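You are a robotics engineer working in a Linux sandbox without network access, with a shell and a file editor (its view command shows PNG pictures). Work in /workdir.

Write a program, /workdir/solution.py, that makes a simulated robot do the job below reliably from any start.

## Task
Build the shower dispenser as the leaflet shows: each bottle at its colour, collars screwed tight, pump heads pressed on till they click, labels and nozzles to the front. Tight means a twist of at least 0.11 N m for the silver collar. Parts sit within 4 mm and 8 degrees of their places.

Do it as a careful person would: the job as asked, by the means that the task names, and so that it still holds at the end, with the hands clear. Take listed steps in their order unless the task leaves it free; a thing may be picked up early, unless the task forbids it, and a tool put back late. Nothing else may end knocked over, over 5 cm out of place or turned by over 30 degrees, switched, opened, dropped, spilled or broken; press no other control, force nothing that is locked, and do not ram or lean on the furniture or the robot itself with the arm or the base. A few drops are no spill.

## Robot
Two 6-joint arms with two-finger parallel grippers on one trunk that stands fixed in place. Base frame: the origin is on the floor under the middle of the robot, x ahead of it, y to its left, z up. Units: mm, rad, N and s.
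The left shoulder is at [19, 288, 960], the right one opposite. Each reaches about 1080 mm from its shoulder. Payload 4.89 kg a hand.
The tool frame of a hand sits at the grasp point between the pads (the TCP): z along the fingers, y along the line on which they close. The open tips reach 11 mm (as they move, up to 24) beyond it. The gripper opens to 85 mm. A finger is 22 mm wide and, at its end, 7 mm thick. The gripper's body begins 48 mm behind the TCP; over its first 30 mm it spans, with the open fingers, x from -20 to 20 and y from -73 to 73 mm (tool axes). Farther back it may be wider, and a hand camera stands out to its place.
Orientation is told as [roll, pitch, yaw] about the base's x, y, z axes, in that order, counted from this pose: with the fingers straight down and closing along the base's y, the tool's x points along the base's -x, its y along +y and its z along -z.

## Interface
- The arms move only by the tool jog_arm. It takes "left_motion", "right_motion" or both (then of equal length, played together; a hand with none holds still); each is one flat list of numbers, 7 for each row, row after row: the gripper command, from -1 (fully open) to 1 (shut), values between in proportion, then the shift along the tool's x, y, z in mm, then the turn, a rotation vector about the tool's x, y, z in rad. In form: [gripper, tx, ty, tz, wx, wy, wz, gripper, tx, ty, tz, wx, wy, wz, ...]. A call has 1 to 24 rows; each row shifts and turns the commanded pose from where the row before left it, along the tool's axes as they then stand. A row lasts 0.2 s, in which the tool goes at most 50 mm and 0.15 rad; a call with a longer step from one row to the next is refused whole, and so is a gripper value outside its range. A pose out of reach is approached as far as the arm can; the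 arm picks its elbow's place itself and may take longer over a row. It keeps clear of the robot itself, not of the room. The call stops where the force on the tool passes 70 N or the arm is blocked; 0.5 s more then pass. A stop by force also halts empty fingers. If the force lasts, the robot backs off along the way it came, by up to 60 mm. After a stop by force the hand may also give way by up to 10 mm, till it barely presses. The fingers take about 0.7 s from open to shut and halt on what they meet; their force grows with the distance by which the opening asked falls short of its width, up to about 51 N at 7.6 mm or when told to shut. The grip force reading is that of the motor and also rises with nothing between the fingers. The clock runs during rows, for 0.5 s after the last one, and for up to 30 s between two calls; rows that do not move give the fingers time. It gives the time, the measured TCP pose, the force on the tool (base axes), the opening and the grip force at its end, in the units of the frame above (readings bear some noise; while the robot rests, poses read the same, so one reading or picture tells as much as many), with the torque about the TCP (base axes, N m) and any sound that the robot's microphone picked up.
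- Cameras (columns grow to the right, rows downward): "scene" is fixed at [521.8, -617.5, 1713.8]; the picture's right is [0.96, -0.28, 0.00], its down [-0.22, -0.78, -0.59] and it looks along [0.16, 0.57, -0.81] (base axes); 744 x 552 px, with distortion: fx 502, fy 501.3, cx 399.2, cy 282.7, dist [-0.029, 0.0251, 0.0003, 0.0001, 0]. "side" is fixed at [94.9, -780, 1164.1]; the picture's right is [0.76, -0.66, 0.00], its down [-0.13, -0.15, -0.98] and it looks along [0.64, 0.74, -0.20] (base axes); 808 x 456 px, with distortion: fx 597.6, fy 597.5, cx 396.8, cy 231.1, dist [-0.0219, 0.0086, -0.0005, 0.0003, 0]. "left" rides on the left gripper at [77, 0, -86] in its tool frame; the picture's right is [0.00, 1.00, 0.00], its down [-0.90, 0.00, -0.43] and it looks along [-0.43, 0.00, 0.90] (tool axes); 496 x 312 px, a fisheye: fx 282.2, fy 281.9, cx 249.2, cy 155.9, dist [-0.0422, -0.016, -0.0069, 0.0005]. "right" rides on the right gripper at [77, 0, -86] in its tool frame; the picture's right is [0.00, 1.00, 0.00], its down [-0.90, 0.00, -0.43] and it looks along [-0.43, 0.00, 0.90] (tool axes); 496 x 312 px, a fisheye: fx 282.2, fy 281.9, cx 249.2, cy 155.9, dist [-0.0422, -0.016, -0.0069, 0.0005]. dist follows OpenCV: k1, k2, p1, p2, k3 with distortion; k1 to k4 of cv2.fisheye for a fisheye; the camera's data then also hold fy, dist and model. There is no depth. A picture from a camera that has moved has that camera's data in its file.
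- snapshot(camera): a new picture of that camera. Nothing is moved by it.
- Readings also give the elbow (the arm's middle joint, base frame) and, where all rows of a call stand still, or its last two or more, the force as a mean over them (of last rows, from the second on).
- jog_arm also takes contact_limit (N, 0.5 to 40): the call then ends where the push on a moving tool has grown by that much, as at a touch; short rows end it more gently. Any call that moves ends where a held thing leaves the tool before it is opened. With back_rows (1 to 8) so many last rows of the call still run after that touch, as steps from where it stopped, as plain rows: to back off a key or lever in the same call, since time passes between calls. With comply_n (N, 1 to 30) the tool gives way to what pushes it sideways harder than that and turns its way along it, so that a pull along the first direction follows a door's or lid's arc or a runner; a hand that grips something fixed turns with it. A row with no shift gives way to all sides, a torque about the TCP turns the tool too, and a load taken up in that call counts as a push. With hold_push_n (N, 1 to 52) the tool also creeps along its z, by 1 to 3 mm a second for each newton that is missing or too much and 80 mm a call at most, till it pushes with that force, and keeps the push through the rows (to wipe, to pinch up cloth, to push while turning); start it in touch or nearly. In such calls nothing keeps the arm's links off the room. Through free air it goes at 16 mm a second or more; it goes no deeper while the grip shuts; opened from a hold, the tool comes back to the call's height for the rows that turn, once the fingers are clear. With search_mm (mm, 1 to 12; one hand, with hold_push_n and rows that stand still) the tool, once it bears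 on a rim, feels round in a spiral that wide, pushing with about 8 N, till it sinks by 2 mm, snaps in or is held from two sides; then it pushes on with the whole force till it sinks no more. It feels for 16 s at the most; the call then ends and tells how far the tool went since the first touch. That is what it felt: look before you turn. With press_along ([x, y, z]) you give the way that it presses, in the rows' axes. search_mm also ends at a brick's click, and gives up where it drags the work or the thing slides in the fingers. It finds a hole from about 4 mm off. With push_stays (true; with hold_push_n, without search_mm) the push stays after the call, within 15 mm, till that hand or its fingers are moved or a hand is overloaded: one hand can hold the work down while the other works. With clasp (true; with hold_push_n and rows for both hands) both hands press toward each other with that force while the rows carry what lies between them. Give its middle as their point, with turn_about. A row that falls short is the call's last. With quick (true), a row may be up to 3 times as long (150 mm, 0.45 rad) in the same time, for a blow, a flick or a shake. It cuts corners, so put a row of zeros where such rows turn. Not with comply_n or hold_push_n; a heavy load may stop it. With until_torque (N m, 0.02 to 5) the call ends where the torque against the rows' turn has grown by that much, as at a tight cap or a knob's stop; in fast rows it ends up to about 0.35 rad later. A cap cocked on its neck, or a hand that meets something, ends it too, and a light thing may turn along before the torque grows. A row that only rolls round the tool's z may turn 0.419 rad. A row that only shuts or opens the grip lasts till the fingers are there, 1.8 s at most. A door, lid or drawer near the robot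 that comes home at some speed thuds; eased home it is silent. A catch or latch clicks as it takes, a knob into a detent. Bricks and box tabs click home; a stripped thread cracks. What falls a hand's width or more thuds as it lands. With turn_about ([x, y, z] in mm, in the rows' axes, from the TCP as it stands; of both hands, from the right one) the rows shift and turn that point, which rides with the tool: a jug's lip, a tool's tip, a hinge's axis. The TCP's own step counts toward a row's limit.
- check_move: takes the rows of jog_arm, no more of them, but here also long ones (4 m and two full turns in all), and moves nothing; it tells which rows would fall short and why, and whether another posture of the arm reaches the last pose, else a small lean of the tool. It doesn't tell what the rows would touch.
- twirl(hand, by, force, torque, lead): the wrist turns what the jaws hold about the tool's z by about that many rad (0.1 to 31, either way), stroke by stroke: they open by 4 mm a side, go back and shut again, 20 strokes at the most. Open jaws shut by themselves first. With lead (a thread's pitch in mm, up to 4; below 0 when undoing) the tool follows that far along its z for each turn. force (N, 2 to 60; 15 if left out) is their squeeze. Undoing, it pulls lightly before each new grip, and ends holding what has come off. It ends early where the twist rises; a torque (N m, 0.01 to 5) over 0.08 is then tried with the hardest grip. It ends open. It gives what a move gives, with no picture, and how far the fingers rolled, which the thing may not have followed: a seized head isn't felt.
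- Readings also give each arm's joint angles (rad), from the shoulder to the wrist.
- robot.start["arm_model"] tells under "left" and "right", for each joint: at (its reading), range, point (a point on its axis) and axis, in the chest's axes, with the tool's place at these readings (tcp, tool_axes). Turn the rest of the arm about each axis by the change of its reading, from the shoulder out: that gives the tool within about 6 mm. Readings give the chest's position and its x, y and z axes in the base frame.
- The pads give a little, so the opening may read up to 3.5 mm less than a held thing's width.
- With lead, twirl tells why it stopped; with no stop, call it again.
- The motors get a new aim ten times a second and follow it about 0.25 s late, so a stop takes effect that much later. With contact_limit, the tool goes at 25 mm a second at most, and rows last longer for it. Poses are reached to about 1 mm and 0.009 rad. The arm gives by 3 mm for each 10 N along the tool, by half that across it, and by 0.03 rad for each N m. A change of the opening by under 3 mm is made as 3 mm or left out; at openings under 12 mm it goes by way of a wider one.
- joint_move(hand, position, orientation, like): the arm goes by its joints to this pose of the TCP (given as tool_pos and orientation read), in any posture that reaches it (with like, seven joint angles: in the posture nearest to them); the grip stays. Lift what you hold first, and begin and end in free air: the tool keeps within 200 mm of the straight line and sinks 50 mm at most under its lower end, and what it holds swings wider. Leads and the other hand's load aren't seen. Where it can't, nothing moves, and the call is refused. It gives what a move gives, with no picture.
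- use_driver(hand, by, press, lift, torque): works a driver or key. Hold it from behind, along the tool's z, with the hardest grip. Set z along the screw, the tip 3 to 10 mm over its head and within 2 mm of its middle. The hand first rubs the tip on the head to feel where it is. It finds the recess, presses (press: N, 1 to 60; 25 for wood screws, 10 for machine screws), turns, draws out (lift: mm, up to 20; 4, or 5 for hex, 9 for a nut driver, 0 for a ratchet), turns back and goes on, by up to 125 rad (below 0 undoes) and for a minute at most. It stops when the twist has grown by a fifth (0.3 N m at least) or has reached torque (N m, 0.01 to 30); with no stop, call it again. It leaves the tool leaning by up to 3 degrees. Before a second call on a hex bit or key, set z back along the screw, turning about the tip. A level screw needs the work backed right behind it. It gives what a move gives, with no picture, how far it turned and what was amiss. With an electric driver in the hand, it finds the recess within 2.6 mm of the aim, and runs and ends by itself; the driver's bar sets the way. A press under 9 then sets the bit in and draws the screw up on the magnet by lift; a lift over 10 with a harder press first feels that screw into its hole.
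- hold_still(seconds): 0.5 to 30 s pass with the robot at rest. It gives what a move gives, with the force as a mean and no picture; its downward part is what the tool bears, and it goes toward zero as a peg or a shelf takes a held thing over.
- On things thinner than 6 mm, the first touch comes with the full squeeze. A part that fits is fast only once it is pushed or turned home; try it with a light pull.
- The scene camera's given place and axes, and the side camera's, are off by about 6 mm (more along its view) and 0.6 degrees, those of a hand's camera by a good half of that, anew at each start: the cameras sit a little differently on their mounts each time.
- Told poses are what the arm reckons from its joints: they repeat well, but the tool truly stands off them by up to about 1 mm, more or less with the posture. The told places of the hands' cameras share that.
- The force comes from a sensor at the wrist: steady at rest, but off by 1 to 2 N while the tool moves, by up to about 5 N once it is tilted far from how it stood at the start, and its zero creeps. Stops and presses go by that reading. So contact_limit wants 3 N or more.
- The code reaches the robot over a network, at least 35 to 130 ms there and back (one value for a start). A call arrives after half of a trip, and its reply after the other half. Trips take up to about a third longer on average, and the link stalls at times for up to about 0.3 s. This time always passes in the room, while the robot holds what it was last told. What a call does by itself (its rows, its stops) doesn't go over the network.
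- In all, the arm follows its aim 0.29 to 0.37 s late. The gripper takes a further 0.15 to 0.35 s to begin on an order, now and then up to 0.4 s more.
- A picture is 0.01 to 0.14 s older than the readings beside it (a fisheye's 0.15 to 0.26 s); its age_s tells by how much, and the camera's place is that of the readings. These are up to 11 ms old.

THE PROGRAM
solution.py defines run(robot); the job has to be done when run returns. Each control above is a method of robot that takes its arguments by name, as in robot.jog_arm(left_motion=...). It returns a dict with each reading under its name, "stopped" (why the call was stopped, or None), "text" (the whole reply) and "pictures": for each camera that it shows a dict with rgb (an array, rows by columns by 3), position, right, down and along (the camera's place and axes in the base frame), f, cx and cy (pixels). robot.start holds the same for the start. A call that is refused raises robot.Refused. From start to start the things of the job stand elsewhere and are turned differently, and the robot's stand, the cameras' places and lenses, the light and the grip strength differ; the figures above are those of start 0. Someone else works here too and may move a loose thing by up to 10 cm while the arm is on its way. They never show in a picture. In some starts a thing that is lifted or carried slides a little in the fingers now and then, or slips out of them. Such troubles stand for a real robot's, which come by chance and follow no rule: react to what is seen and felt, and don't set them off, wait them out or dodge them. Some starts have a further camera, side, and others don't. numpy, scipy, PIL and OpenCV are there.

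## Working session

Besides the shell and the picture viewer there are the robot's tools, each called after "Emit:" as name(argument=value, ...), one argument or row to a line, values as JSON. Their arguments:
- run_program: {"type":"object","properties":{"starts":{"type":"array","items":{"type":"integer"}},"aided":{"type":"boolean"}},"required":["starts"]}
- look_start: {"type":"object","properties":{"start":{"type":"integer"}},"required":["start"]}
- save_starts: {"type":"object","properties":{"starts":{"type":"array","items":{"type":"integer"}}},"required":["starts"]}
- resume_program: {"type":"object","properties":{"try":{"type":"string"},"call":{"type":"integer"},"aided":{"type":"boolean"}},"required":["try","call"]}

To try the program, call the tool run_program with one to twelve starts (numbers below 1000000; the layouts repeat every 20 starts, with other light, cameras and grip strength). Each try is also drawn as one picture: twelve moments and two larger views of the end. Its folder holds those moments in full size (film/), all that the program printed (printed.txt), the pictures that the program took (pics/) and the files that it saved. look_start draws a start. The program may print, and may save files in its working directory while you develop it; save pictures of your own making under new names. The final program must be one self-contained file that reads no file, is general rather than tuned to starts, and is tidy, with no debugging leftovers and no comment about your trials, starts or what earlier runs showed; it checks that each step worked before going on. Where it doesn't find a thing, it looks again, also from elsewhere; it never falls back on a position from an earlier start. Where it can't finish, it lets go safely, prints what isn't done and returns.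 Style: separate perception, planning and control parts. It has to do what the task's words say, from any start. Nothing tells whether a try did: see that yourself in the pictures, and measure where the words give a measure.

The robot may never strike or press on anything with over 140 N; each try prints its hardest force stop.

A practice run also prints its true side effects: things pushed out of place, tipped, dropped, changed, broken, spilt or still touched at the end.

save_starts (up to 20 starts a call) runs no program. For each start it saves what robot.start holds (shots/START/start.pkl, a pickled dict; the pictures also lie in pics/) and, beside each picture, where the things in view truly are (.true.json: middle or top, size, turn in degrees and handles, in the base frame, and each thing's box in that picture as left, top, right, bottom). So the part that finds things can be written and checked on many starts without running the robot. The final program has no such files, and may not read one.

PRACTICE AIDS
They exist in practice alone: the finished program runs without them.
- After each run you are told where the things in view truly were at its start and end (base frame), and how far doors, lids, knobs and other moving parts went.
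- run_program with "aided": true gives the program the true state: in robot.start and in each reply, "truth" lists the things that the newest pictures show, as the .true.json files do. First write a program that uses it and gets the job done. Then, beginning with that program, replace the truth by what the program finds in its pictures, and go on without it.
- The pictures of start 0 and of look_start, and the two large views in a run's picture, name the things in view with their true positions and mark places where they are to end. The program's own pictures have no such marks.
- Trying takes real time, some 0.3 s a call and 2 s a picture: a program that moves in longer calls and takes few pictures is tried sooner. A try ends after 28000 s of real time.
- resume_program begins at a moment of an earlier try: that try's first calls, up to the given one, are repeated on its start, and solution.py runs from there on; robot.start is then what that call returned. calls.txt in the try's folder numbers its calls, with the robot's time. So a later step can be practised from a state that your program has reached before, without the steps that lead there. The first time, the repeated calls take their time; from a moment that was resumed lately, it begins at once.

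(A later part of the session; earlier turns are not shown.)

```bash
cd /workdir && cat build.sh && wc -l src/* dev/*.py solution.py
```

```text
#!/bin/sh
# ./build.sh [dev [extra files]] -> solution.py
cd /workdir; cat src/[1-5]*.py > solution.py
if [ "$1" = dev ]; then shift; cat dev/harness.py "$@" >> solution.py; fi
python -c "import ast;ast.parse(open('solution.py').read())" && wc -l solution.py
   352 src/1_geometry.py
   412 src/2_perception.py
   395 src/3_planning.py
   296 src/4_control.py
   518 src/5_job.py
    29 dev/aimerr.py
    62 dev/cal.py
    54 dev/droplab.py
    29 dev/e1.py
    69 dev/e2.py
    29 dev/e3.py
   110 dev/e4.py
    11 dev/ed.py
    36 dev/fallen.py
    83 dev/harness.py
    19 dev/inhand.py
    47 dev/lib.py
    16 dev/mont.py
    42 dev/off.py
    33 dev/plan.py
    34 dev/seated.py
     7 dev/seg.py
     9 dev/show.py
    16 dev/slides.py
    20 dev/slides2.py
  1891 dev/sol_014.py
    16 dev/sum.py
  1540 dev/v1_solution.py
  2056 solution.py
  8231 total
```

```bash
cd /workdir && cat src/1_geometry.py src/3_planning.py
```

```text
"""Assembles the three-bottle shower dispenser with two arms and their hand cameras.

Lengths are in mm, angles in rad, forces in N. A pose is a 4 x 4 matrix in the base frame.
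A part's frame sits in the middle of its foot, with z up and its front toward -y.
"""
from collections import namedtuple
from functools import lru_cache
from itertools import combinations, permutations, product

import cv2
import numpy as np
from scipy.optimize import least_squares
from scipy.spatial import ConvexHull
from scipy.spatial.transform import Rotation


class Trouble(Exception):
    """A step could not be done."""


# ======================================================================================
# Geometry
# ======================================================================================

EX, EY, EZ = np.eye(3)
FINGERS_DOWN = np.diag([-1.0, 1.0, -1.0, 1.0])


def wrap(angle):
    return (angle + np.pi) % (2 * np.pi) - np.pi


def unit(vectors):
    return vectors / (np.linalg.norm(vectors, axis=-1, keepdims=True) + 1e-12)


def frame(position=(0, 0, 0), turn=(0, 0, 0)):
    """The pose at a position, turned by a rotation vector."""
    pose = np.eye(4)
    pose[:3, :3] = Rotation.from_rotvec(turn).as_matrix()
    pose[:3, 3] = position
    return pose


def upright(x, y, z, yaw=0.0):
    return frame((x, y, z), yaw * EZ)


def tool_pose(position, yaw=0.0, pitch=0.0):
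    """A tool pose: fingers down, leaning by pitch toward the heading yaw."""
    return frame(position, yaw * EZ) @ frame(turn=-pitch * EY) @ FINGERS_DOWN


def place(pose, points):
    return np.asarray(points, float) @ pose[:3, :3].T + pose[:3, 3]


def inverse(pose):
    return np.linalg.inv(pose)


def shifted(pose, shift):
    return frame(shift) @ pose


def at_height(pose, z):
    return shifted(pose, (z - pose[2, 3]) * EZ)


def heading(pose):
    """Yaw of a part; of a tool, the yaw that tool_pose takes."""
    return np.arctan2(-pose[0, 1], pose[1, 1])


def levelled(pose):
    return upright(*pose[:3, 3], heading(pose))


def centred_on(pose, other):
    """The pose shifted on the level till it stands right over the other."""
    return shifted(pose, (other - pose)[:3, 3] * (1, 1, 0))


def tilt(pose):
    return np.arccos(np.clip(pose[2, 2], -1, 1))


def lean(tool):
    """The angle between a tool's fingers and straight down."""
    return np.pi - tilt(tool)


def backed(tool, distance):
    return tool @ frame(-distance * EZ)


def turn_between(a, b):
    """The rotation vector, in the axes of a, that takes a to b."""
    return Rotation.from_matrix(a[:3, :3].T @ b[:3, :3]).as_rotvec()


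def apart(a, b):
    """Level distance between two poses."""
    return np.linalg.norm(a[:2, 3] - b[:2, 3])


def outline(half_x, half_y, radius, centre=(0, 0), spacing=2.0):
    """Evenly spaced points, anticlockwise, round a rectangle with rounded corners."""
    arcs = []
    for quarter, (sx, sy) in enumerate(((1, 1), (-1, 1), (-1, -1), (1, -1))):
        a = (quarter + np.linspace(0, 1, 13)) * np.pi / 2
        arcs.append(np.c_[sx * (half_x - radius) + radius * np.cos(a),
                          sy * (half_y - radius) + radius * np.sin(a)])
    path = np.vstack(arcs + [arcs[0][:1]])
    run = np.r_[0, np.cumsum(np.linalg.norm(np.diff(path, axis=0), axis=1))]
    at = np.linspace(0, run[-1], max(24, int(run[-1] / spacing)), endpoint=False)
    return np.c_[np.interp(at, run, path[:, 0]), np.interp(at, run, path[:, 1])] + centre


def circle(radius, centre=(0, 0)):
    return outline(radius, radius, radius, centre, spacing=1.5)


class Rim:
    """A level closed edge, facing up or down. Round a hole, the material lies outside of it."""

    def __init__(self, ring, z, hole=False, down=False):
        self.ring, self.z, self.down = ring, z, down
        self.points = np.c_[ring, np.full(len(ring), float(z))]
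        self.along = unit(np.roll(self.points, -1, 0) - np.roll(self.points, 1, 0))
        self.outward = np.cross(self.along, EZ) * (-1 if hole else 1)

    def edges(self, eye):
        """Its points with their directions along and outward; none if it faces away from eye."""
        count = len(self.points) if (eye[2] < self.z) == self.down else 0
        return self.points[:count], self.along[:count], self.outward[:count]


class Solid:
    """The convex hull of some points."""

    def __init__(self, points):
        self.points = np.asarray(points, float)
        self.centre = self.points.mean(0)
        self.planes = np.unique(ConvexHull(self.points).equations.round(3), axis=0)

    def distance(self, origin, rays):
        """How far each ray runs before it enters; infinite where it misses."""
        speed = rays @ self.planes[:, :3].T
        crossing = -(self.planes[:, :3] @ origin + self.planes[:, 3]) / np.where(speed == 0, 1e-9, speed)
        enters = np.where(speed < 0, crossing, 0).max(1)
        leaves = np.where(speed >= 0, crossing, np.inf).min(1)
        return np.where(enters < leaves, enters, np.inf)

    def gap(self, points):
        """About how far each point lies outside; below zero inside."""
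        return (points @ self.planes[:, :3].T + self.planes[:, 3]).max(1)


class Prism(Solid):
    """An outline drawn up from one height to another."""

    def __init__(self, ring, low, high):
        self.low, self.high = Rim(ring, low), Rim(ring, high)
        super().__init__(np.vstack([self.low.points, self.high.points]))
        self.skin = np.vstack([Rim(ring, z).points[::2] for z in np.linspace(low, high, 2 + int((high - low) / 15))])

    def contours(self, eye):
        """Points and directions of the edges that may bound it as seen from eye."""
        ring = self.low.ring
        facing = np.sum((eye - self.low.points) * self.low.outward, axis=1) > 0
        points, along = [self.low.points, self.high.points], [self.low.along, self.high.along]
        heights = np.arange(self.low.z + 1, self.high.z, 2.0)
        for i in np.flatnonzero(facing != np.roll(facing, 1)):
            points.append(np.c_[np.tile((ring[i - 1] + ring[i]) / 2, (len(heights), 1)), heights])
            along.append(np.tile(EZ, (len(heights), 1)))
        return np.vstack(points), np.vstack(along)


def hit_distance(solids, pose, origin, rays):
    """How far each ray runs before it meets one of the solids at this pose."""
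    origin, rays = place(inverse(pose), origin), rays @ pose[:3, :3]
    return np.min([solid.distance(origin, rays) for solid in solids], axis=0)


class Silhouette:
    """The boundary of some prisms against what lies behind them."""

    def __init__(self, prisms):
        self.prisms = prisms

    def edges(self, eye):
        """Its points as seen from eye, with their directions along and outward."""
        pieces = []
        for prism in self.prisms:
            points, along = prism.contours(eye)
            outward = unit(np.cross(points - eye, along))
            outward *= np.sign(np.sum(outward * (points - prism.centre), axis=1))[:, None]
            bounds = np.isinf(hit_distance(self.prisms, np.eye(4), eye, unit(points + 0.4 * outward - eye)))
            pieces.append((points[bounds], along[bounds], outward[bounds]))
        return tuple(np.vstack(piece) for piece in zip(*pieces))


# ======================================================================================
# The gripper
# ======================================================================================

FULLY_OPEN = 85.0
PALM = [Prism(circle(38), -150, -75), Prism(circle(46), -290, -150), Prism(outline(32, 20, 4, (66, 0)), -125, -72)]


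def tip_reach(opening):
    """How far the finger tips stand beyond the TCP; they swing on 57 mm links."""
    return 57.0 * np.sqrt(1 - (opening / 114.0 - 0.096) ** 2) - 32.7


@lru_cache(maxsize=None)
def finger_solids(opening):
    """Both fingers in the tool frame, at a whole number of mm of opening."""
    half, tip = opening / 2, tip_reach(opening)
    pad = [(x, half + y, z) for x in (-11.5, 11.5) for y, z in ((0, tip), (7.5, tip), (0, tip - 40), (16, tip - 24))]
    link = [(x * w, y, tip - z) for x in (-1, 1)
            for w, y, z in ((14, half + 6, 17), (14, half + 18, 24), (19, half + 36, 42), (19, half + 3, 42),
                            (20, 75, 70), (20, 0, 70), (20, 62 + half / 4, 120), (20, 0, 120))]
    return [Solid(np.array(points) * (1, side, 1)) for side in (-1, 1) for points in (pad, link)]


# ======================================================================================
# The parts: their sizes and looks
# ======================================================================================

# What sets a thing off in a picture. mix: weights of red, green and blue for each channel;
# signed: the thing is higher in it than what surrounds it; floor: values under this share
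# of the brightness are cut off; strong: the contrast per pixel of a clear edge.
Cue = namedtuple("Cue", "mix signed floor strong")

BRIGHT = Cue(((1 / 3, 1 / 3, 1 / 3),), True, None, 0.04)
FAINT = BRIGHT._replace(strong=0.03)
BLACK = Cue(((-0.15, -0.15, -0.15), (-1, 0, 1)), True, None, 0.06)
WOOD = Cue(((1, 0, -1),), True, None, 0.05)
NOT_WOOD = Cue(((-1, 0, 1),), True, None, 0.05)
ANY_EDGE = Cue(((1 / 3, 1 / 3, 1 / 3), (1, 0, -1), (-0.5, 1, -0.5)), False, None, 0.08)
COLOURS = {"green": Cue(((-1, 1, 0),), True, 0.0, 0.1),
           "purple": Cue(((0, -1, 1),), True, 0.0, 0.1),
           "orange": Cue(((1, -0.85, -0.5),), True, 0.08, 0.1)}

PITCH = 60.0
BOARD_HEIGHT, CADDY_HEIGHT, POCKET_FLOOR = 8.0, 38.0, 10.0
SHOULDER, NECK_TOP = 85.0, 106.0
PLATE_THICKNESS, RAIL_HEIGHT, RAIL_ROW = 5.0, 9.0, -50.0
PUMP_FLANGE, PUMP_TOP = 90.5, 114.5
COLLAR_HEIGHT, HEAD_HEIGHT = 18.0, 20.0
HOLDER_TOP, PUMP_IN_HOLDER = 80.0, 10.5
BOARD_COLUMNS, HOLDER_ROW, COLLAR_ROW, HEAD_ROW = (-80.0, 0.0, 80.0), 62.0, 5.0, -55.0
THREAD_LEAD, THREAD_ANGLE = 2.65, 18.6
COLLAR_SEAT, HEAD_SEAT = 93.0, 120.0  # over the bottle's foot
COLLAR_TRAVEL, HEAD_TRAVEL = THREAD_LEAD * THREAD_ANGLE / (2 * np.pi), 8.0

# solids: its body. marks: pairs of edges and the cue that shows them. top: the marks by which
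# the next part is aimed at it. period: the turn after which it looks the same, 0 if it is round.
# width: between the pads. hold: how high above its foot the finger tips take it. grips: the
# tool's headings against its own, each with a cost. strays: how it may lie away from its place.
# pinches: how it may be taken when it has fallen.
Kind = namedtuple("Kind", "name solids marks top period width hold grips strays pinches",
                  defaults=((), np.pi, 0.0, 0.0, ((0.0, 0), (np.pi, 0)), (), ()))
Look = namedtuple("Look", "turn period marks")
# lines: those of the part's axes on which the pads may close; without any, it is round there.
Pinch = namedtuple("Pinch", "point width lines", defaults=[()])

_board = [Prism(outline(135, 85, 1, spacing=6), 0, BOARD_HEIGHT)]
_stands = [Prism(circle(radius, (x, row)), BOARD_HEIGHT, top) for x in BOARD_COLUMNS
           for radius, row, top in ((7.3, HOLDER_ROW, HOLDER_TOP), (8.5, COLLAR_ROW, 12), (3.5, HEAD_ROW, 12))]
_rails = [Prism(outline(2.5, 22, 1, (x, RAIL_ROW)), BOARD_HEIGHT, BOARD_HEIGHT + RAIL_HEIGHT) for x in (-30, 30)]
_caddy = [Prism(outline(97.5, 36, 1, spacing=4), 0, CADDY_HEIGHT)]
_pockets = [Rim(outline(23.7, 23.7, 8, (k * PITCH, 0), 3), CADDY_HEIGHT, hole=True) for k in (-1, 0, 1)]
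_bottle = [Prism(outline(21.9, 21.9, 7), 3, SHOULDER - 2), Prism(circle(10), SHOULDER - 2, NECK_TOP)]
_mouth = (Rim(circle(8), NECK_TOP, hole=True), BRIGHT)
_plate = [Prism(outline(90, 20, 0.5, spacing=3), 0, PLATE_THICKNESS)]
_plate_holes = [Rim(circle(12, (k * PITCH, 0)), PLATE_THICKNESS, hole=True) for k in (-1, 0, 1)]
_pump = [Prism(circle(2.3), 0, 68), Prism(circle(6.4), 68, PUMP_FLANGE),
         Prism(circle(10.4), PUMP_FLANGE, PUMP_FLANGE + 2), Prism(circle(6), PUMP_FLANGE + 2, PUMP_TOP - 10),
         Prism(circle(4.5), PUMP_TOP - 10, PUMP_TOP)]
_collar = [Prism(circle(15.8), 0, COLLAR_HEIGHT - 0.5)]
_collar_top = [Rim(circle(15.8), COLLAR_HEIGHT - 0.8), Rim(circle(6.6), COLLAR_HEIGHT, hole=True)]
_head = [Prism(circle(10.3), 0, 10), Prism(circle(11.3), 10, HEAD_HEIGHT - 1.5),
         Prism(outline(3.5, 13.5, 1, (0, -21), 1.5), 13, 19)]
_collar_foot = [Rim(circle(15.6), 0, down=True), Rim(circle(12.3), 0, hole=True, down=True)]
_head_marks = [(Silhouette(_head), BLACK), (Rim(circle(4.8), 0, hole=True, down=True), FAINT)]
_quarter, _full = np.pi / 2, 2 * np.pi


def _marks(edges, cue):
    return [(edge, cue) for edge in edges]


def _bottle_kind(colour):
    marks = [(Silhouette(_bottle), COLOURS[colour]), _mouth]
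    return Kind(colour + " bottle", _bottle, marks, [_mouth], period=_quarter, width=45.0, hold=62.0,
                strays=[Look(_quarter * EX, _full, marks[:1])], pinches=[Pinch((0, 0, 55), 45.0, (EX, EY))])


BOARD = Kind("board", [], [(Silhouette(_board), WOOD)])
BOTTLE_BOARD, PUMP_BOARD = BOARD._replace(solids=_rails), BOARD._replace(solids=_stands)
CADDY = Kind("caddy", _caddy, _marks([_caddy[0].high] + _pockets, BRIGHT), width=72.0, hold=14.5)
BOTTLES = {colour: _bottle_kind(colour) for colour in COLOURS}
PLATE = Kind("lock plate", _plate, _marks([Silhouette(_plate)] + _plate_holes, ANY_EDGE), width=40.0, hold=-1.4,
             pinches=[Pinch((0, 0, PLATE_THICKNESS), 40.0, (EY,))])
PUMP = Kind("pump", _pump, [], [(Silhouette(_pump[2:]), BRIGHT)], period=0, width=12.0, hold=95.0,
            grips=[(_quarter, 0)], strays=[Look(1.49 * EX, _full, [(Silhouette(_pump), BRIGHT)])],
            pinches=[Pinch((0, 0, PUMP_FLANGE + 1), 21.0)])
COLLAR = Kind("collar", _collar, _marks(_collar_top, NOT_WOOD), _marks(_collar_top, ANY_EDGE), period=0,
              width=32.0, hold=2.7, grips=[(_quarter, 0)],
              strays=[Look(0 * EX, 0, _marks(_collar_top, ANY_EDGE)), Look(np.pi * EX, 0, _marks(_collar_foot, ANY_EDGE)),
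                      Look(_quarter * EX, _full, _marks([Silhouette(_collar), *_collar_top, *_collar_foot], ANY_EDGE))],
              pinches=[Pinch((0, 0, 9), 32.0)])
HEAD = Kind("pump head", _head, _head_marks, period=_full, width=22.6, hold=3.0,
            grips=[(side * _quarter + skew, 10 * abs(skew) + 4 * (side < 0))
                   for side in (1, -1) for skew in (0, -0.25, 0.25, -0.5, 0.5)],
            strays=[Look(turn * EY, _full, _head_marks) for turn in (np.pi, _quarter, -_quarter)],
            pinches=[Pinch((0, 0, 11), 22.6), Pinch((0, -11.6, 16), 45.8, (EY,))])


def skin(kind, pose):
    """Points all over a part."""
    return place(pose, np.vstack([solid.skin for solid in kind.solids]))


def middle(kind, pose):
    points = skin(kind, pose)
    return (points.min(0) + points.max(0)) / 2


def resting(kind, pose, surface):
    """The pose moved up or down till the part lies on the surface."""
    if tilt(pose) < 1e-6:
        return at_height(pose, surface)
    return shifted(pose, (surface - skin(kind, pose)[:, 2].min()) * EZ)


def squeezed(pinch, held):
    """A part's pose in the tool frame once the pads have turned it square to them."""
< truncated lines 342-494 >
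...ks, pose, free, reach, blockers)
            pose = fit.pose
        if tilt(pose) < 0.17 and kind is not PLATE:
            pose = at_height(levelled(pose), self.surface(pose[:3, 3]))
            return max(fit, fit_marks(views, look.marks, pose, blockers=blockers),
                       key=lambda fit: fit.support + 0.12 * (tilt(fit.pose) < 1e-6))
        return fit


# ======================================================================================
# Planning: reach and ways
# ======================================================================================

class Reach:
    """What an arm can get to, with its elbow up."""
    ARM, AHEAD, ASIDE, TOOL, ROLL = 817.0, 100.0, 134.0, 242.0, 3.05

    def __init__(self, start, side):
        shoulder = start["arm_model"][side]["point"][0]
        self.base = np.array(start["chest position"]) + np.array(shoulder) @ np.array(start["chest axes"])
        self.outward = np.sign(shoulder[1])

    def swing(self, tool):
        """The heading of the arm's plane."""
        wrist = place(tool, -self.TOOL * EZ) - self.base
        return np.arctan2(wrist[1], wrist[0]) + np.arcsin(self.outward * self.ASIDE / max(np.hypot(*wrist[:2]), 150))

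    def _wrist(self, tool):
        """Where the forearm ends, and the direction in which the wrist goes on from there."""
        across = place(upright(0, 0, 0, self.swing(tool)), EY)
        ahead = unit(np.cross(tool[:3, 2], across))
        return place(tool, -self.TOOL * EZ) + self.outward * self.ASIDE * across - self.AHEAD * ahead, ahead

    def spare(self, tool):
        """By how much the arm is longer than it needs to be."""
        return self.ARM - np.linalg.norm(self._wrist(tool)[0] - self.base)

    def lowest_joint(self, tool):
        return min(self._wrist(tool)[0][2], place(tool, -self.TOOL * EZ)[2])

    def roll(self, tool):
        """How far the last joint stands from its middle, anticlockwise as seen from behind the hand."""
        ahead = self._wrist(tool)[1]
        return np.arctan2(-ahead @ tool[:3, 1], -ahead @ tool[:3, 0])

    def ease(self, tool):
        """How easily the arm gets to a pose; below zero, not at all."""
        return min(self.spare(tool) - 3, 100 * (self.ROLL - 0.1 - abs(self.roll(tool))))

    def covers(self, tool):
        return self.ease(tool) > 0

    def pulled_in(self, tool):
        """The pose, drawn toward the shoulder as far as it must be to be reached with ease."""
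        inward = unit((self.base - tool[:3, 3]) * (1, 1, 0))
        return next((pose for pose in (shifted(tool, d * inward) for d in range(0, 400, 3)) if self.spare(pose) > 8), tool)


def straight_way(start, goal, reach, step, turn=0.14):
    """Evenly spaced tool poses up to goal, turning the way that the wrist allows."""
    ends = []
    for pose in (start, goal):
        yaw, *leans = Rotation.from_matrix((pose @ FINGERS_DOWN)[:3, :3]).as_euler("ZXY")
        middle_yaw = yaw - reach.roll(pose)
        ends.append(np.r_[pose[:3, 3], wrap(middle_yaw) + reach.roll(pose), leans])
    change = ends[1] - ends[0]
    count = int(max(np.linalg.norm(change[:3]) / step, np.linalg.norm(change[3:]) / turn)) + 1
    return [frame(at[:3], Rotation.from_euler("ZXY", at[3:]).as_rotvec()) @ FINGERS_DOWN
            for at in np.linspace(*ends, count + 1)[1:-1]] + [goal]


def viewpoint(point, height, yaw, back=40.0, pitch=0.0):
    """A tool pose whose camera looks on a point from the side opposite to the heading yaw."""
    return tool_pose((point[0] - back * np.cos(yaw), point[1] - back * np.sin(yaw), height), yaw, pitch)


def plan_work_place(scene, bottle_reach, pump_reach):
    """A pose for the caddy between the boards, facing the robot, where both arms can do their share."""
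    first, second = (board.pose[:3, 3] for board in scene.boards)
    between, play = (first + second) / 2, max(np.linalg.norm(first - second) / 2 - 250, 0)

    def merit(pose):
        spares = [reach.spare(pose @ tool_pose((end, 0, height)))
                  for reach, height in ((bottle_reach, 215), (pump_reach, 245)) for end in (-PITCH, PITCH)]
        return min(*spares, 25) - 0.1 * np.linalg.norm(pose[:2, 3] - between[:2] + (20, 0))

    return max((upright(between[0] - ahead, between[1] + aside, scene.counter, -np.pi / 2)
                for ahead in range(20, 75, 5) for aside in np.linspace(-play, play, 9)), key=merit)


# ======================================================================================
# Planning: grasps
# ======================================================================================

# pose: the part's, turned as suits its symmetry. grip: the tool in the part's frame. held: the part in
# the tool's frame, once it is gripped. stopover: where it is to be set down first, if it can't go
# to its seat in this grip.
Grasp = namedtuple("Grasp", "pose grip held width opening cost stopover", defaults=[None])


class GraspPlanner:
    """Plans how an arm takes one part and brings it to its seat; with no seat, to a stopover on its board."""
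    HOVER, STEEPEST_LEAN = 55.0, 0.97
    CRAMPED = 30.0  # the cost above which a stopover is the better way

    def __init__(self, scene, reach, part, seat):
        self.scene, self.reach, self.part, self.kind, self.seat = scene, reach, part, part.kind, seat
        self.obstacles = scene.obstacles(part)
        self.board = max(scene.boards, key=lambda board: reach.outward * board.pose[1, 3])

    def plan(self):
        direct = self.direct()
        if direct and direct.cost < self.CRAMPED or not self.kind.pinches or self.part.carrier:
            return direct
        return self.by_pinch() or direct

    @classmethod
    def hover(cls, part, tool):
        """The pose behind a grasp from which the hand takes its last look."""
        return backed(tool, (skin(part.kind, part.pose)[:, 2].max() + cls.HOVER - tool[2, 3]) / np.cos(lean(tool)))

    def clearance(self, tool, opening):
        """The gap between the hand at this pose and all but the part."""
        near = self.obstacles[np.linalg.norm(self.obstacles - tool[:3, 3], axis=1) < 300]
        return gap_to(finger_solids(int(round(opening))) + PALM, tool, near).min(initial=99)

    def floor_gap(self, tool, opening):
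        """The height of the hand over what lies under it; its body counts as a little lower than it is."""
        fingers, palm = (place(tool, np.vstack([solid.points for solid in solids]))
                         for solids in (finger_solids(int(round(opening))), PALM))
        points = np.vstack([fingers, palm[::4] - 7 * EZ])
        return np.min(points[:, 2] - self.scene.surface(points))

    def allowed(self, tool):
        """Tells whether the arm gets there with its wrist up, and away from what stands behind and beside the work."""
        wrist, boards = place(tool, -self.reach.TOOL * EZ), np.array([board.pose[:2, 3] for board in self.scene.boards])
        near, far = np.minimum(boards.min(0) - (0, 150), tool[:2, 3]), np.maximum(boards.max(0) + (40, 150), tool[:2, 3])
        inside = wrist[0] < far[0] + 25 and (near[1] - 25 < wrist[1] < far[1] + 25 or wrist[0] < near[0] - 130)
        return inside and self.reach.covers(tool) and self.reach.lowest_joint(tool) > self.scene.counter + 85

    def pick_cost(self, tool, width):
        """The cost of going in at this pose, and the opening to do it with."""
        if not self.allowed(tool):
            return np.inf, None
        missed = sum(apart(tool, miss) < 12 and np.linalg.norm(turn_between(tool, miss)) < 0.3 for miss in self.scene.misses)
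        options = []
        for gap in (9.0, 4.5):
            opening = min(width + 2 * gap, FULLY_OPEN)
            if self.clearance(self.hover(self.part, tool), opening) > 3:
                tightness = max(6 - self.clearance(tool, opening), 0)
                options.append((3 * tightness + 15 * (tightness > 6) + 2 * (gap < 9) + 20 * missed, opening))
        return min(options, default=(np.inf, None))

    def direct(self):
        """The best grasp from above, for a part that stands as it is to stand at its seat."""
        kind, part, grasps = self.kind, self.part, []
        if self.seat is None or tilt(part.pose) > (0.5 if kind is PLATE else 0.02):
            return None
        spins = np.arange(12) * np.pi / 6 - heading(part.pose) if kind.period == 0 else [0, np.pi] if kind is PLATE else [0]
        for spin, (turn, cost) in product(spins, kind.grips):
            pose, grip = part.pose @ upright(0, 0, 0, spin), tool_pose((0, 0, kind.hold + tip_reach(kind.width)), turn)
            grip = backed(grip, max(1 - self.floor_gap(pose @ grip, kind.width), 0))
            tools = pose @ grip, self.seat @ grip
            if self.reach.covers(tools[1]):
                pick_cost, opening = self.pick_cost(tools[0], kind.width)
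                backward = sum(4 * max(abs(heading(tool)) - 1.7, 0) + 0.2 * abs(heading(tool)) for tool in tools)
                turning = 0.5 * abs(heading(tools[0]) - heading(tools[1]))
                grasps.append(Grasp(pose, grip, inverse(grip), kind.width, opening, cost + pick_cost + backward + turning))
        return min((grasp for grasp in grasps if grasp.cost < np.inf), key=lambda grasp: grasp.cost, default=None)

    def by_pinch(self):
        """The best grasp that brings a fallen or hemmed-in part nearer to standing upright and free."""
        options = [option for pinch in self.kind.pinches for option in self.tippings(pinch)]
        for grasp, pitch, target in sorted(options, key=lambda option: option[0].cost)[:24]:
            planned = self.into_neck(grasp) if self.kind is PUMP and target == 0 else self.stop_over(grasp, pitch)
            if planned:
                return planned
        return None

    def closing_headings(self, pinch):
        """Tool headings at which the pads meet two opposite sides of the part."""
        axis = self.part.pose[:3, 2]
        if not pinch.lines:
            return np.arctan2(axis[1], axis[0]) + np.arange(0, 2 * np.pi, np.pi if abs(axis[2]) < 0.85 else np.pi / 6)
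        lines = [self.part.pose[:3, :3] @ line for line in pinch.lines]
        return [np.arctan2(line[1], line[0]) + turn for line in lines if abs(line[2]) < 0.72 for turn in (-np.pi / 2, np.pi / 2)]

    def holds(self, pinch, yaw, pitch):
        """Tool poses at which the pads cover the pinch point, each with a cost for how barely they do."""
        aimed, points = tool_pose(place(self.part.pose, pinch.point), yaw, pitch), skin(self.kind, self.part.pose)
        for depth, aside in product((9, 6, 3.5, 2), (0, -4, 4, -7, 7, -9, 9)):
            tool = aimed @ frame((aside, 0, depth - tip_reach(pinch.width)))
            if self.floor_gap(tool, pinch.width) > 0.8 and gap_to(finger_solids(int(pinch.width + 14)) + PALM, tool, points).min() > 0.5:
                yield 16 / min(depth, 11 - abs(aside)) + 0.1 * abs(aside), tool

    def tippings(self, pinch):
        """Ways to take the part with a leaning tool and tip it: the grasp, the tool's pitch after, the part's tilt after."""
        pose = self.part.pose
        for yaw, pitch in product(self.closing_headings(pinch), (0, -0.35, 0.35, -0.62, 0.62, -0.8, 0.8, -0.95, 0.95)):
            leaning = np.arctan2(pose[:2, 2] @ (np.cos(yaw), np.sin(yaw)), pose[2, 2])
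            targets = [(target, pitch + wrap(leaning - target)) for target in (0, -np.pi / 2, np.pi / 2, np.pi)]
            targets = [(target, after) for target, after in targets if abs(after) < self.STEEPEST_LEAN
                       and not (self.kind is PUMP and target == 0 and self.seat is None)]
            holds = list(self.holds(pinch, yaw, pitch))
            for target, after in targets * bool(holds):
                cost, tool = min(((cost + self.sag(tool, pinch, after, target), tool) for cost, tool in holds),
                                 key=lambda hold: hold[0])
                pick_cost, opening = self.pick_cost(tool, pinch.width)
                held = squeezed(pinch, inverse(tool) @ pose)
                cost += pick_cost + 30 * abs(target) + 4 * (pitch ** 2 + after ** 2)
                if cost < np.inf:
                    cost += self.CRAMPED + 25 * np.linalg.norm(turn_between(tool @ held, pose))
                    yield Grasp(pose, inverse(pose) @ tool, held, pinch.width, opening, cost), after, target

    def sag(self, tool, pinch, pitch, target):
        """Tells against a hold that leaves the fingers lower than the part once it is tipped."""
        if self.kind is PUMP and target == 0:
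            return 0.0
        tipped = tool_pose((0, 0, 0), 0, pitch)
        tips = place(tipped, finger_solids(int(pinch.width))[0].points)[:, 2].min()
        return 2 * max(skin(self.kind, tipped @ inverse(tool) @ self.part.pose)[:, 2].min() + 1 - tips, 0)

    def into_neck(self, grasp):
        """Turns a pump's frame about its axis so that the leaning hand has room at the seat, with its camera on top."""
        def cost(spin):
            tool = self.seat @ spin @ inverse(grasp.held)
            fits = self.allowed(tool) and self.reach.covers(shifted(tool, 105 * EZ)) and tool[2, 0] > -0.1
            room = min(self.clearance(backed(tool, 4), grasp.opening), 4) if fits else -np.inf
            return -room - tool[0, 2] if room > 1 else np.inf

        spin = min((upright(0, 0, 0, k * np.pi / 12) for k in range(24)), key=cost)
        if cost(spin) == np.inf:
            return None
        return grasp._replace(pose=grasp.pose @ inverse(spin), grip=spin @ grasp.grip, held=grasp.held @ inverse(spin))

    def stop_over(self, grasp, pitch):
        """Adds the freest place on the arm's board to a grasp; a part that lies there has its top toward the robot."""
        spots = []
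        for x, y in product(range(-100, 101, 20), range(-60, 41, 20)):
            spot = place(self.board.pose, (x, y, BOARD_HEIGHT))
            room = np.linalg.norm(self.obstacles[:, :2] - spot[:2], axis=1).min()
            spots.append((0.05 * abs(x) + 0.1 * abs(y + 25) - min(room, 50), spot))
        best, lowest = None, np.inf
        for (cost, spot), yaw in product(sorted(spots, key=lambda entry: entry[0])[:16], np.arange(-8, 8) * np.pi / 8):
            pose = tool_pose((0, 0, 0), yaw, pitch) @ grasp.held
            pose = resting(self.kind, shifted(pose, spot - middle(self.kind, pose)), spot[2])
            tool = pose @ inverse(grasp.held)
            cost += 25 * pose[0, 2] - 10 * tool[0, 2] + 2 * abs(self.reach.roll(tool))
            on_board = np.mean(self.scene.surface(skin(self.kind, pose)) > self.scene.counter) > 0.9
            if cost < lowest and on_board and self.allowed(tool) and self.floor_gap(tool, grasp.width) > -6:
                room = min(self.clearance(tool, grasp.opening), gap_to(self.kind.solids, pose, self.obstacles).min())
                if room > 3 and cost + max(12 - room, 0) < lowest:
                    best, lowest = grasp._replace(stopover=pose), cost + max(12 - room, 0)
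        return best
```

```bash
cd /workdir && sed -n 338,352p src/1_geometry.py; sed -n 1,150p src/3_planning.py
```

```text
def squeezed(pinch, held):
    """A part's pose in the tool frame once the pads have turned it square to them."""
    closing = held[1, :3]
    lines = [side * line for line in pinch.lines for side in (1, -1)] or [unit(closing * (1, 1, 0))]
    line = max(lines, key=lambda line: line @ closing)
    turn = unit(np.cross(line, closing)) * np.arccos(min(line @ closing, 1))
    return held @ frame(pinch.point, turn) @ frame(np.negative(pinch.point))


def gap_to(solids, pose, points):
    """About how far each point lies outside of the solids at this pose; below zero inside."""
    points = place(inverse(pose), points)
    return np.min([solid.gap(points) for solid in solids], axis=0)


# ======================================================================================
# Perception: what is believed to be where
# ======================================================================================

class Part:
    """A thing and its believed pose, which rides with its carrier: a board, the caddy or a hand."""

    def __init__(self, kind, local, carrier=None, marks=None):
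        self.kind, self.local, self.carrier, self.marks = kind, local, carrier, marks or kind.marks

    @property
    def pose(self):
        return self.carrier.pose @ self.local if self.carrier else self.local

    def put(self, pose, carrier=None):
        self.local, self.carrier = inverse(carrier.pose) @ pose if carrier else pose, carrier

    @property
    def middle(self):
        return middle(self.kind, self.pose)


class Scene:
    """The counter and the parts on it."""
    FOUND, STILL_THERE = 0.6, 0.42  # the support that a fit needs: anywhere, and at a known place

    def __init__(self):
        self.counter, self.caddy = None, None
        self.boards, self.parts = [], []
        self.misses = []  # tool poses at which a grasp came to nothing

    def loose(self, kind):
        """The parts of a kind that are neither held nor built in."""
        return [part for part in self.parts if part.kind is kind and (part.carrier is None or part.carrier in self.boards)]

    def standing(self, but=None):
        """All that has a body and is not in a hand."""
        return [part for part in self.boards + self.parts
                if part is not but and part.kind.solids and (part.carrier is None or isinstance(part.carrier, Part))]

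    def blockers(self, pose, but=None):
        """What may hide a thing at this pose."""
        return [(part.kind.solids, part.pose) for part in self.standing(but) if apart(part.pose, pose) < 130]

    def obstacles(self, but=None):
        return np.vstack([skin(part.kind, part.pose) for part in self.standing(but)] + [np.zeros((1, 3))])

    def surface(self, points):
        """The height of the board or the counter under each point."""
        on_board = np.any([np.all(np.abs(place(inverse(board.pose), points)[..., :2]) < (135, 85), axis=-1)
                           for board in self.boards], axis=0)
        return self.counter + BOARD_HEIGHT * on_board

    def in_work_area(self, point):
        """Tells whether a point lies over the strip of the counter on which the boards stand."""
        first, second = (board.pose[:3, 3] for board in self.boards)
        return abs(np.cross(unit(first - second), point - first)[2]) < 140

    def passing_height(self, start, goal, radius):
        """The top of all that stands within radius of the straight way between two points."""
        points, way = self.obstacles(), (goal - start)[:2]
        share = np.clip((points[:, :2] - start[:2]) @ way / (way @ way + 1e-9), 0, 1)
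        near = np.linalg.norm(points[:, :2] - start[:2] - share[:, None] * way, axis=1) < radius
        return points[near, 2].max(initial=self.counter + BOARD_HEIGHT)

    def missed(self, part):
        """How many grasps have come to nothing where a part is."""
        points = skin(part.kind, part.pose)[:, :2]
        return sum(np.linalg.norm(points - miss[:2, 3], axis=1).min() < 15 for miss in self.misses)

    def taken_up(self, kind, pose):
        """Tells whether a known part already fills the room that this one would need."""
        points = skin(kind, pose)
        return any(np.mean(gap_to(part.kind.solids, part.pose, points) < 0) > 0.15
                   or gap_to(kind.solids, pose, part.middle[None]).min() < 3
                   for part in self.standing() if part not in self.boards)

    def refit(self, views, part, marks=None, free=SLIDES_AND_TURNS, reach=4.0):
        return fit_marks(views, marks or part.marks, part.pose, free, reach, self.blockers(part.pose, part))

    def sight_seated(self, views, part):
        """The part's pose, if the views show it at its place in the caddy; else None."""
        kind, expected = part.kind, part.pose
        if kind is PLATE:
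            fit, needed = self.refit(views, part, kind.marks, freedoms([3 * EX, 3 * EY, 3 * EZ], [0.05 * EX, 0.05 * EZ])), 0.64
        elif kind.period == 0:
            fit, needed = self.refit(views, part, kind.top, SLIDES), self.FOUND if kind is COLLAR else self.STILL_THERE
        else:
            fit, needed = self.refit(views, part, kind.marks), 0.5 if kind is HEAD else self.STILL_THERE
        if kind is HEAD and fit.support < 0.68:
            turned = [fit_marks(views, kind.marks, expected @ upright(0, 0, 0, k * np.pi / 9)) for k in range(1, 18)]
            fit = max([fit] + turned, key=lambda fit: fit.support)
        near = apart(fit.pose, expected) < 4.5 and abs(fit.pose[2, 3] - expected[2, 3]) < 6
        return fit.pose if near and fit.support > needed and not (kind is PUMP and neck_shows(views[-1], expected)) else None

    def sight_upright(self, views, kind, centre, count, half=(140, 190)):
        """Adds the parts of a kind, up to count, that the views show standing on a board near centre."""
        free = freedoms([10 * EX, 10 * EY, 8 * EZ], [0.3 * EZ]) if kind is PLATE else SLIDES_AND_TURNS
        rest, fits, added = upright(0, 0, self.counter + BOARD_HEIGHT), [], []
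        for pose in rough_places(views, kind.marks, rest, kind.period, centre, half, count + 2):
            pose = at_height(pose, self.surface(pose[:3, 3]) + RAIL_HEIGHT / 2 * (kind is PLATE))
            fits.append(fit_marks(views, kind.marks, pose, free, 6.0, self.blockers(pose)))
        for fit in sorted(fits, key=lambda fit: -fit.support):
            if fit.support > self.FOUND and fit.edges > 60 and len(added) < count and not self.taken_up(kind, fit.pose):
                added.append(Part(kind, fit.pose))
                self.parts.append(added[-1])
        return added

    def sight_stray(self, views, kind, centre, half, count):
        """The likeliest unknown parts of a kind near centre, however they lie; they are not added."""
        found = []
        for look in [Look(0 * EX, kind.period, kind.marks)] * bool(kind.marks) + list(kind.strays):
            for pose in self._rough_strays(views, kind, look, centre, half, count + 2):
                fit = self._fit_stray(views, kind, look, pose)
                if fit.support > self.FOUND and fit.edges > 90 and not self.taken_up(kind, fit.pose):
                    found.append((fit.support - 0.1 * (tilt(fit.pose) > 1) * (kind is COLLAR),
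                                  Part(kind, fit.pose, marks=look.marks)))
        parts = []
        for _, part in sorted(found, key=lambda entry: -entry[0]):
            if all(np.linalg.norm(part.middle - other.middle) > 25 for other in parts):
                parts.append(part)
        return parts[:count]

    def _rough_strays(self, views, kind, look, centre, half, count):
        rest, poses = frame(turn=look.turn), []
        rest = shifted(rest, -middle(kind, rest))
        for level in (self.counter, self.counter + BOARD_HEIGHT):
            for pose in rough_places(views, look.marks, resting(kind, rest, level), look.period, centre, half, count,
                                     self.counter if kind is COLLAR else None):
                pose = resting(kind, pose, self.surface(middle(kind, pose)))
                if self.in_work_area(middle(kind, pose)) and all(apart(pose, other) > 6 for other in poses):
                    poses.append(pose)
        return poses

    def _fit_stray(self, views, kind, look, pose):
        """Fits all of a part's pose; what then stands about upright is fitted as standing so."""
        blockers = self.blockers(pose)
        free = freedoms([10 * EX, 10 * EY, 3 * EZ], [0.3 * EZ, 0.06 * EX, 0.06 * EY], middle(kind, np.eye(4)))
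        for reach in (8.0, 3.0):
            fit = fit_marks(views, look.marks, pose, free, reach, blockers)
            pose = fit.pose
        if tilt(pose) < 0.17 and kind is not PLATE:
            pose = at_height(levelled(pose), self.surface(pose[:3, 3]))
            return max(fit, fit_marks(views, look.marks, pose, blockers=blockers),
                       key=lambda fit: fit.support + 0.12 * (tilt(fit.pose) < 1e-6))
        return fit
```

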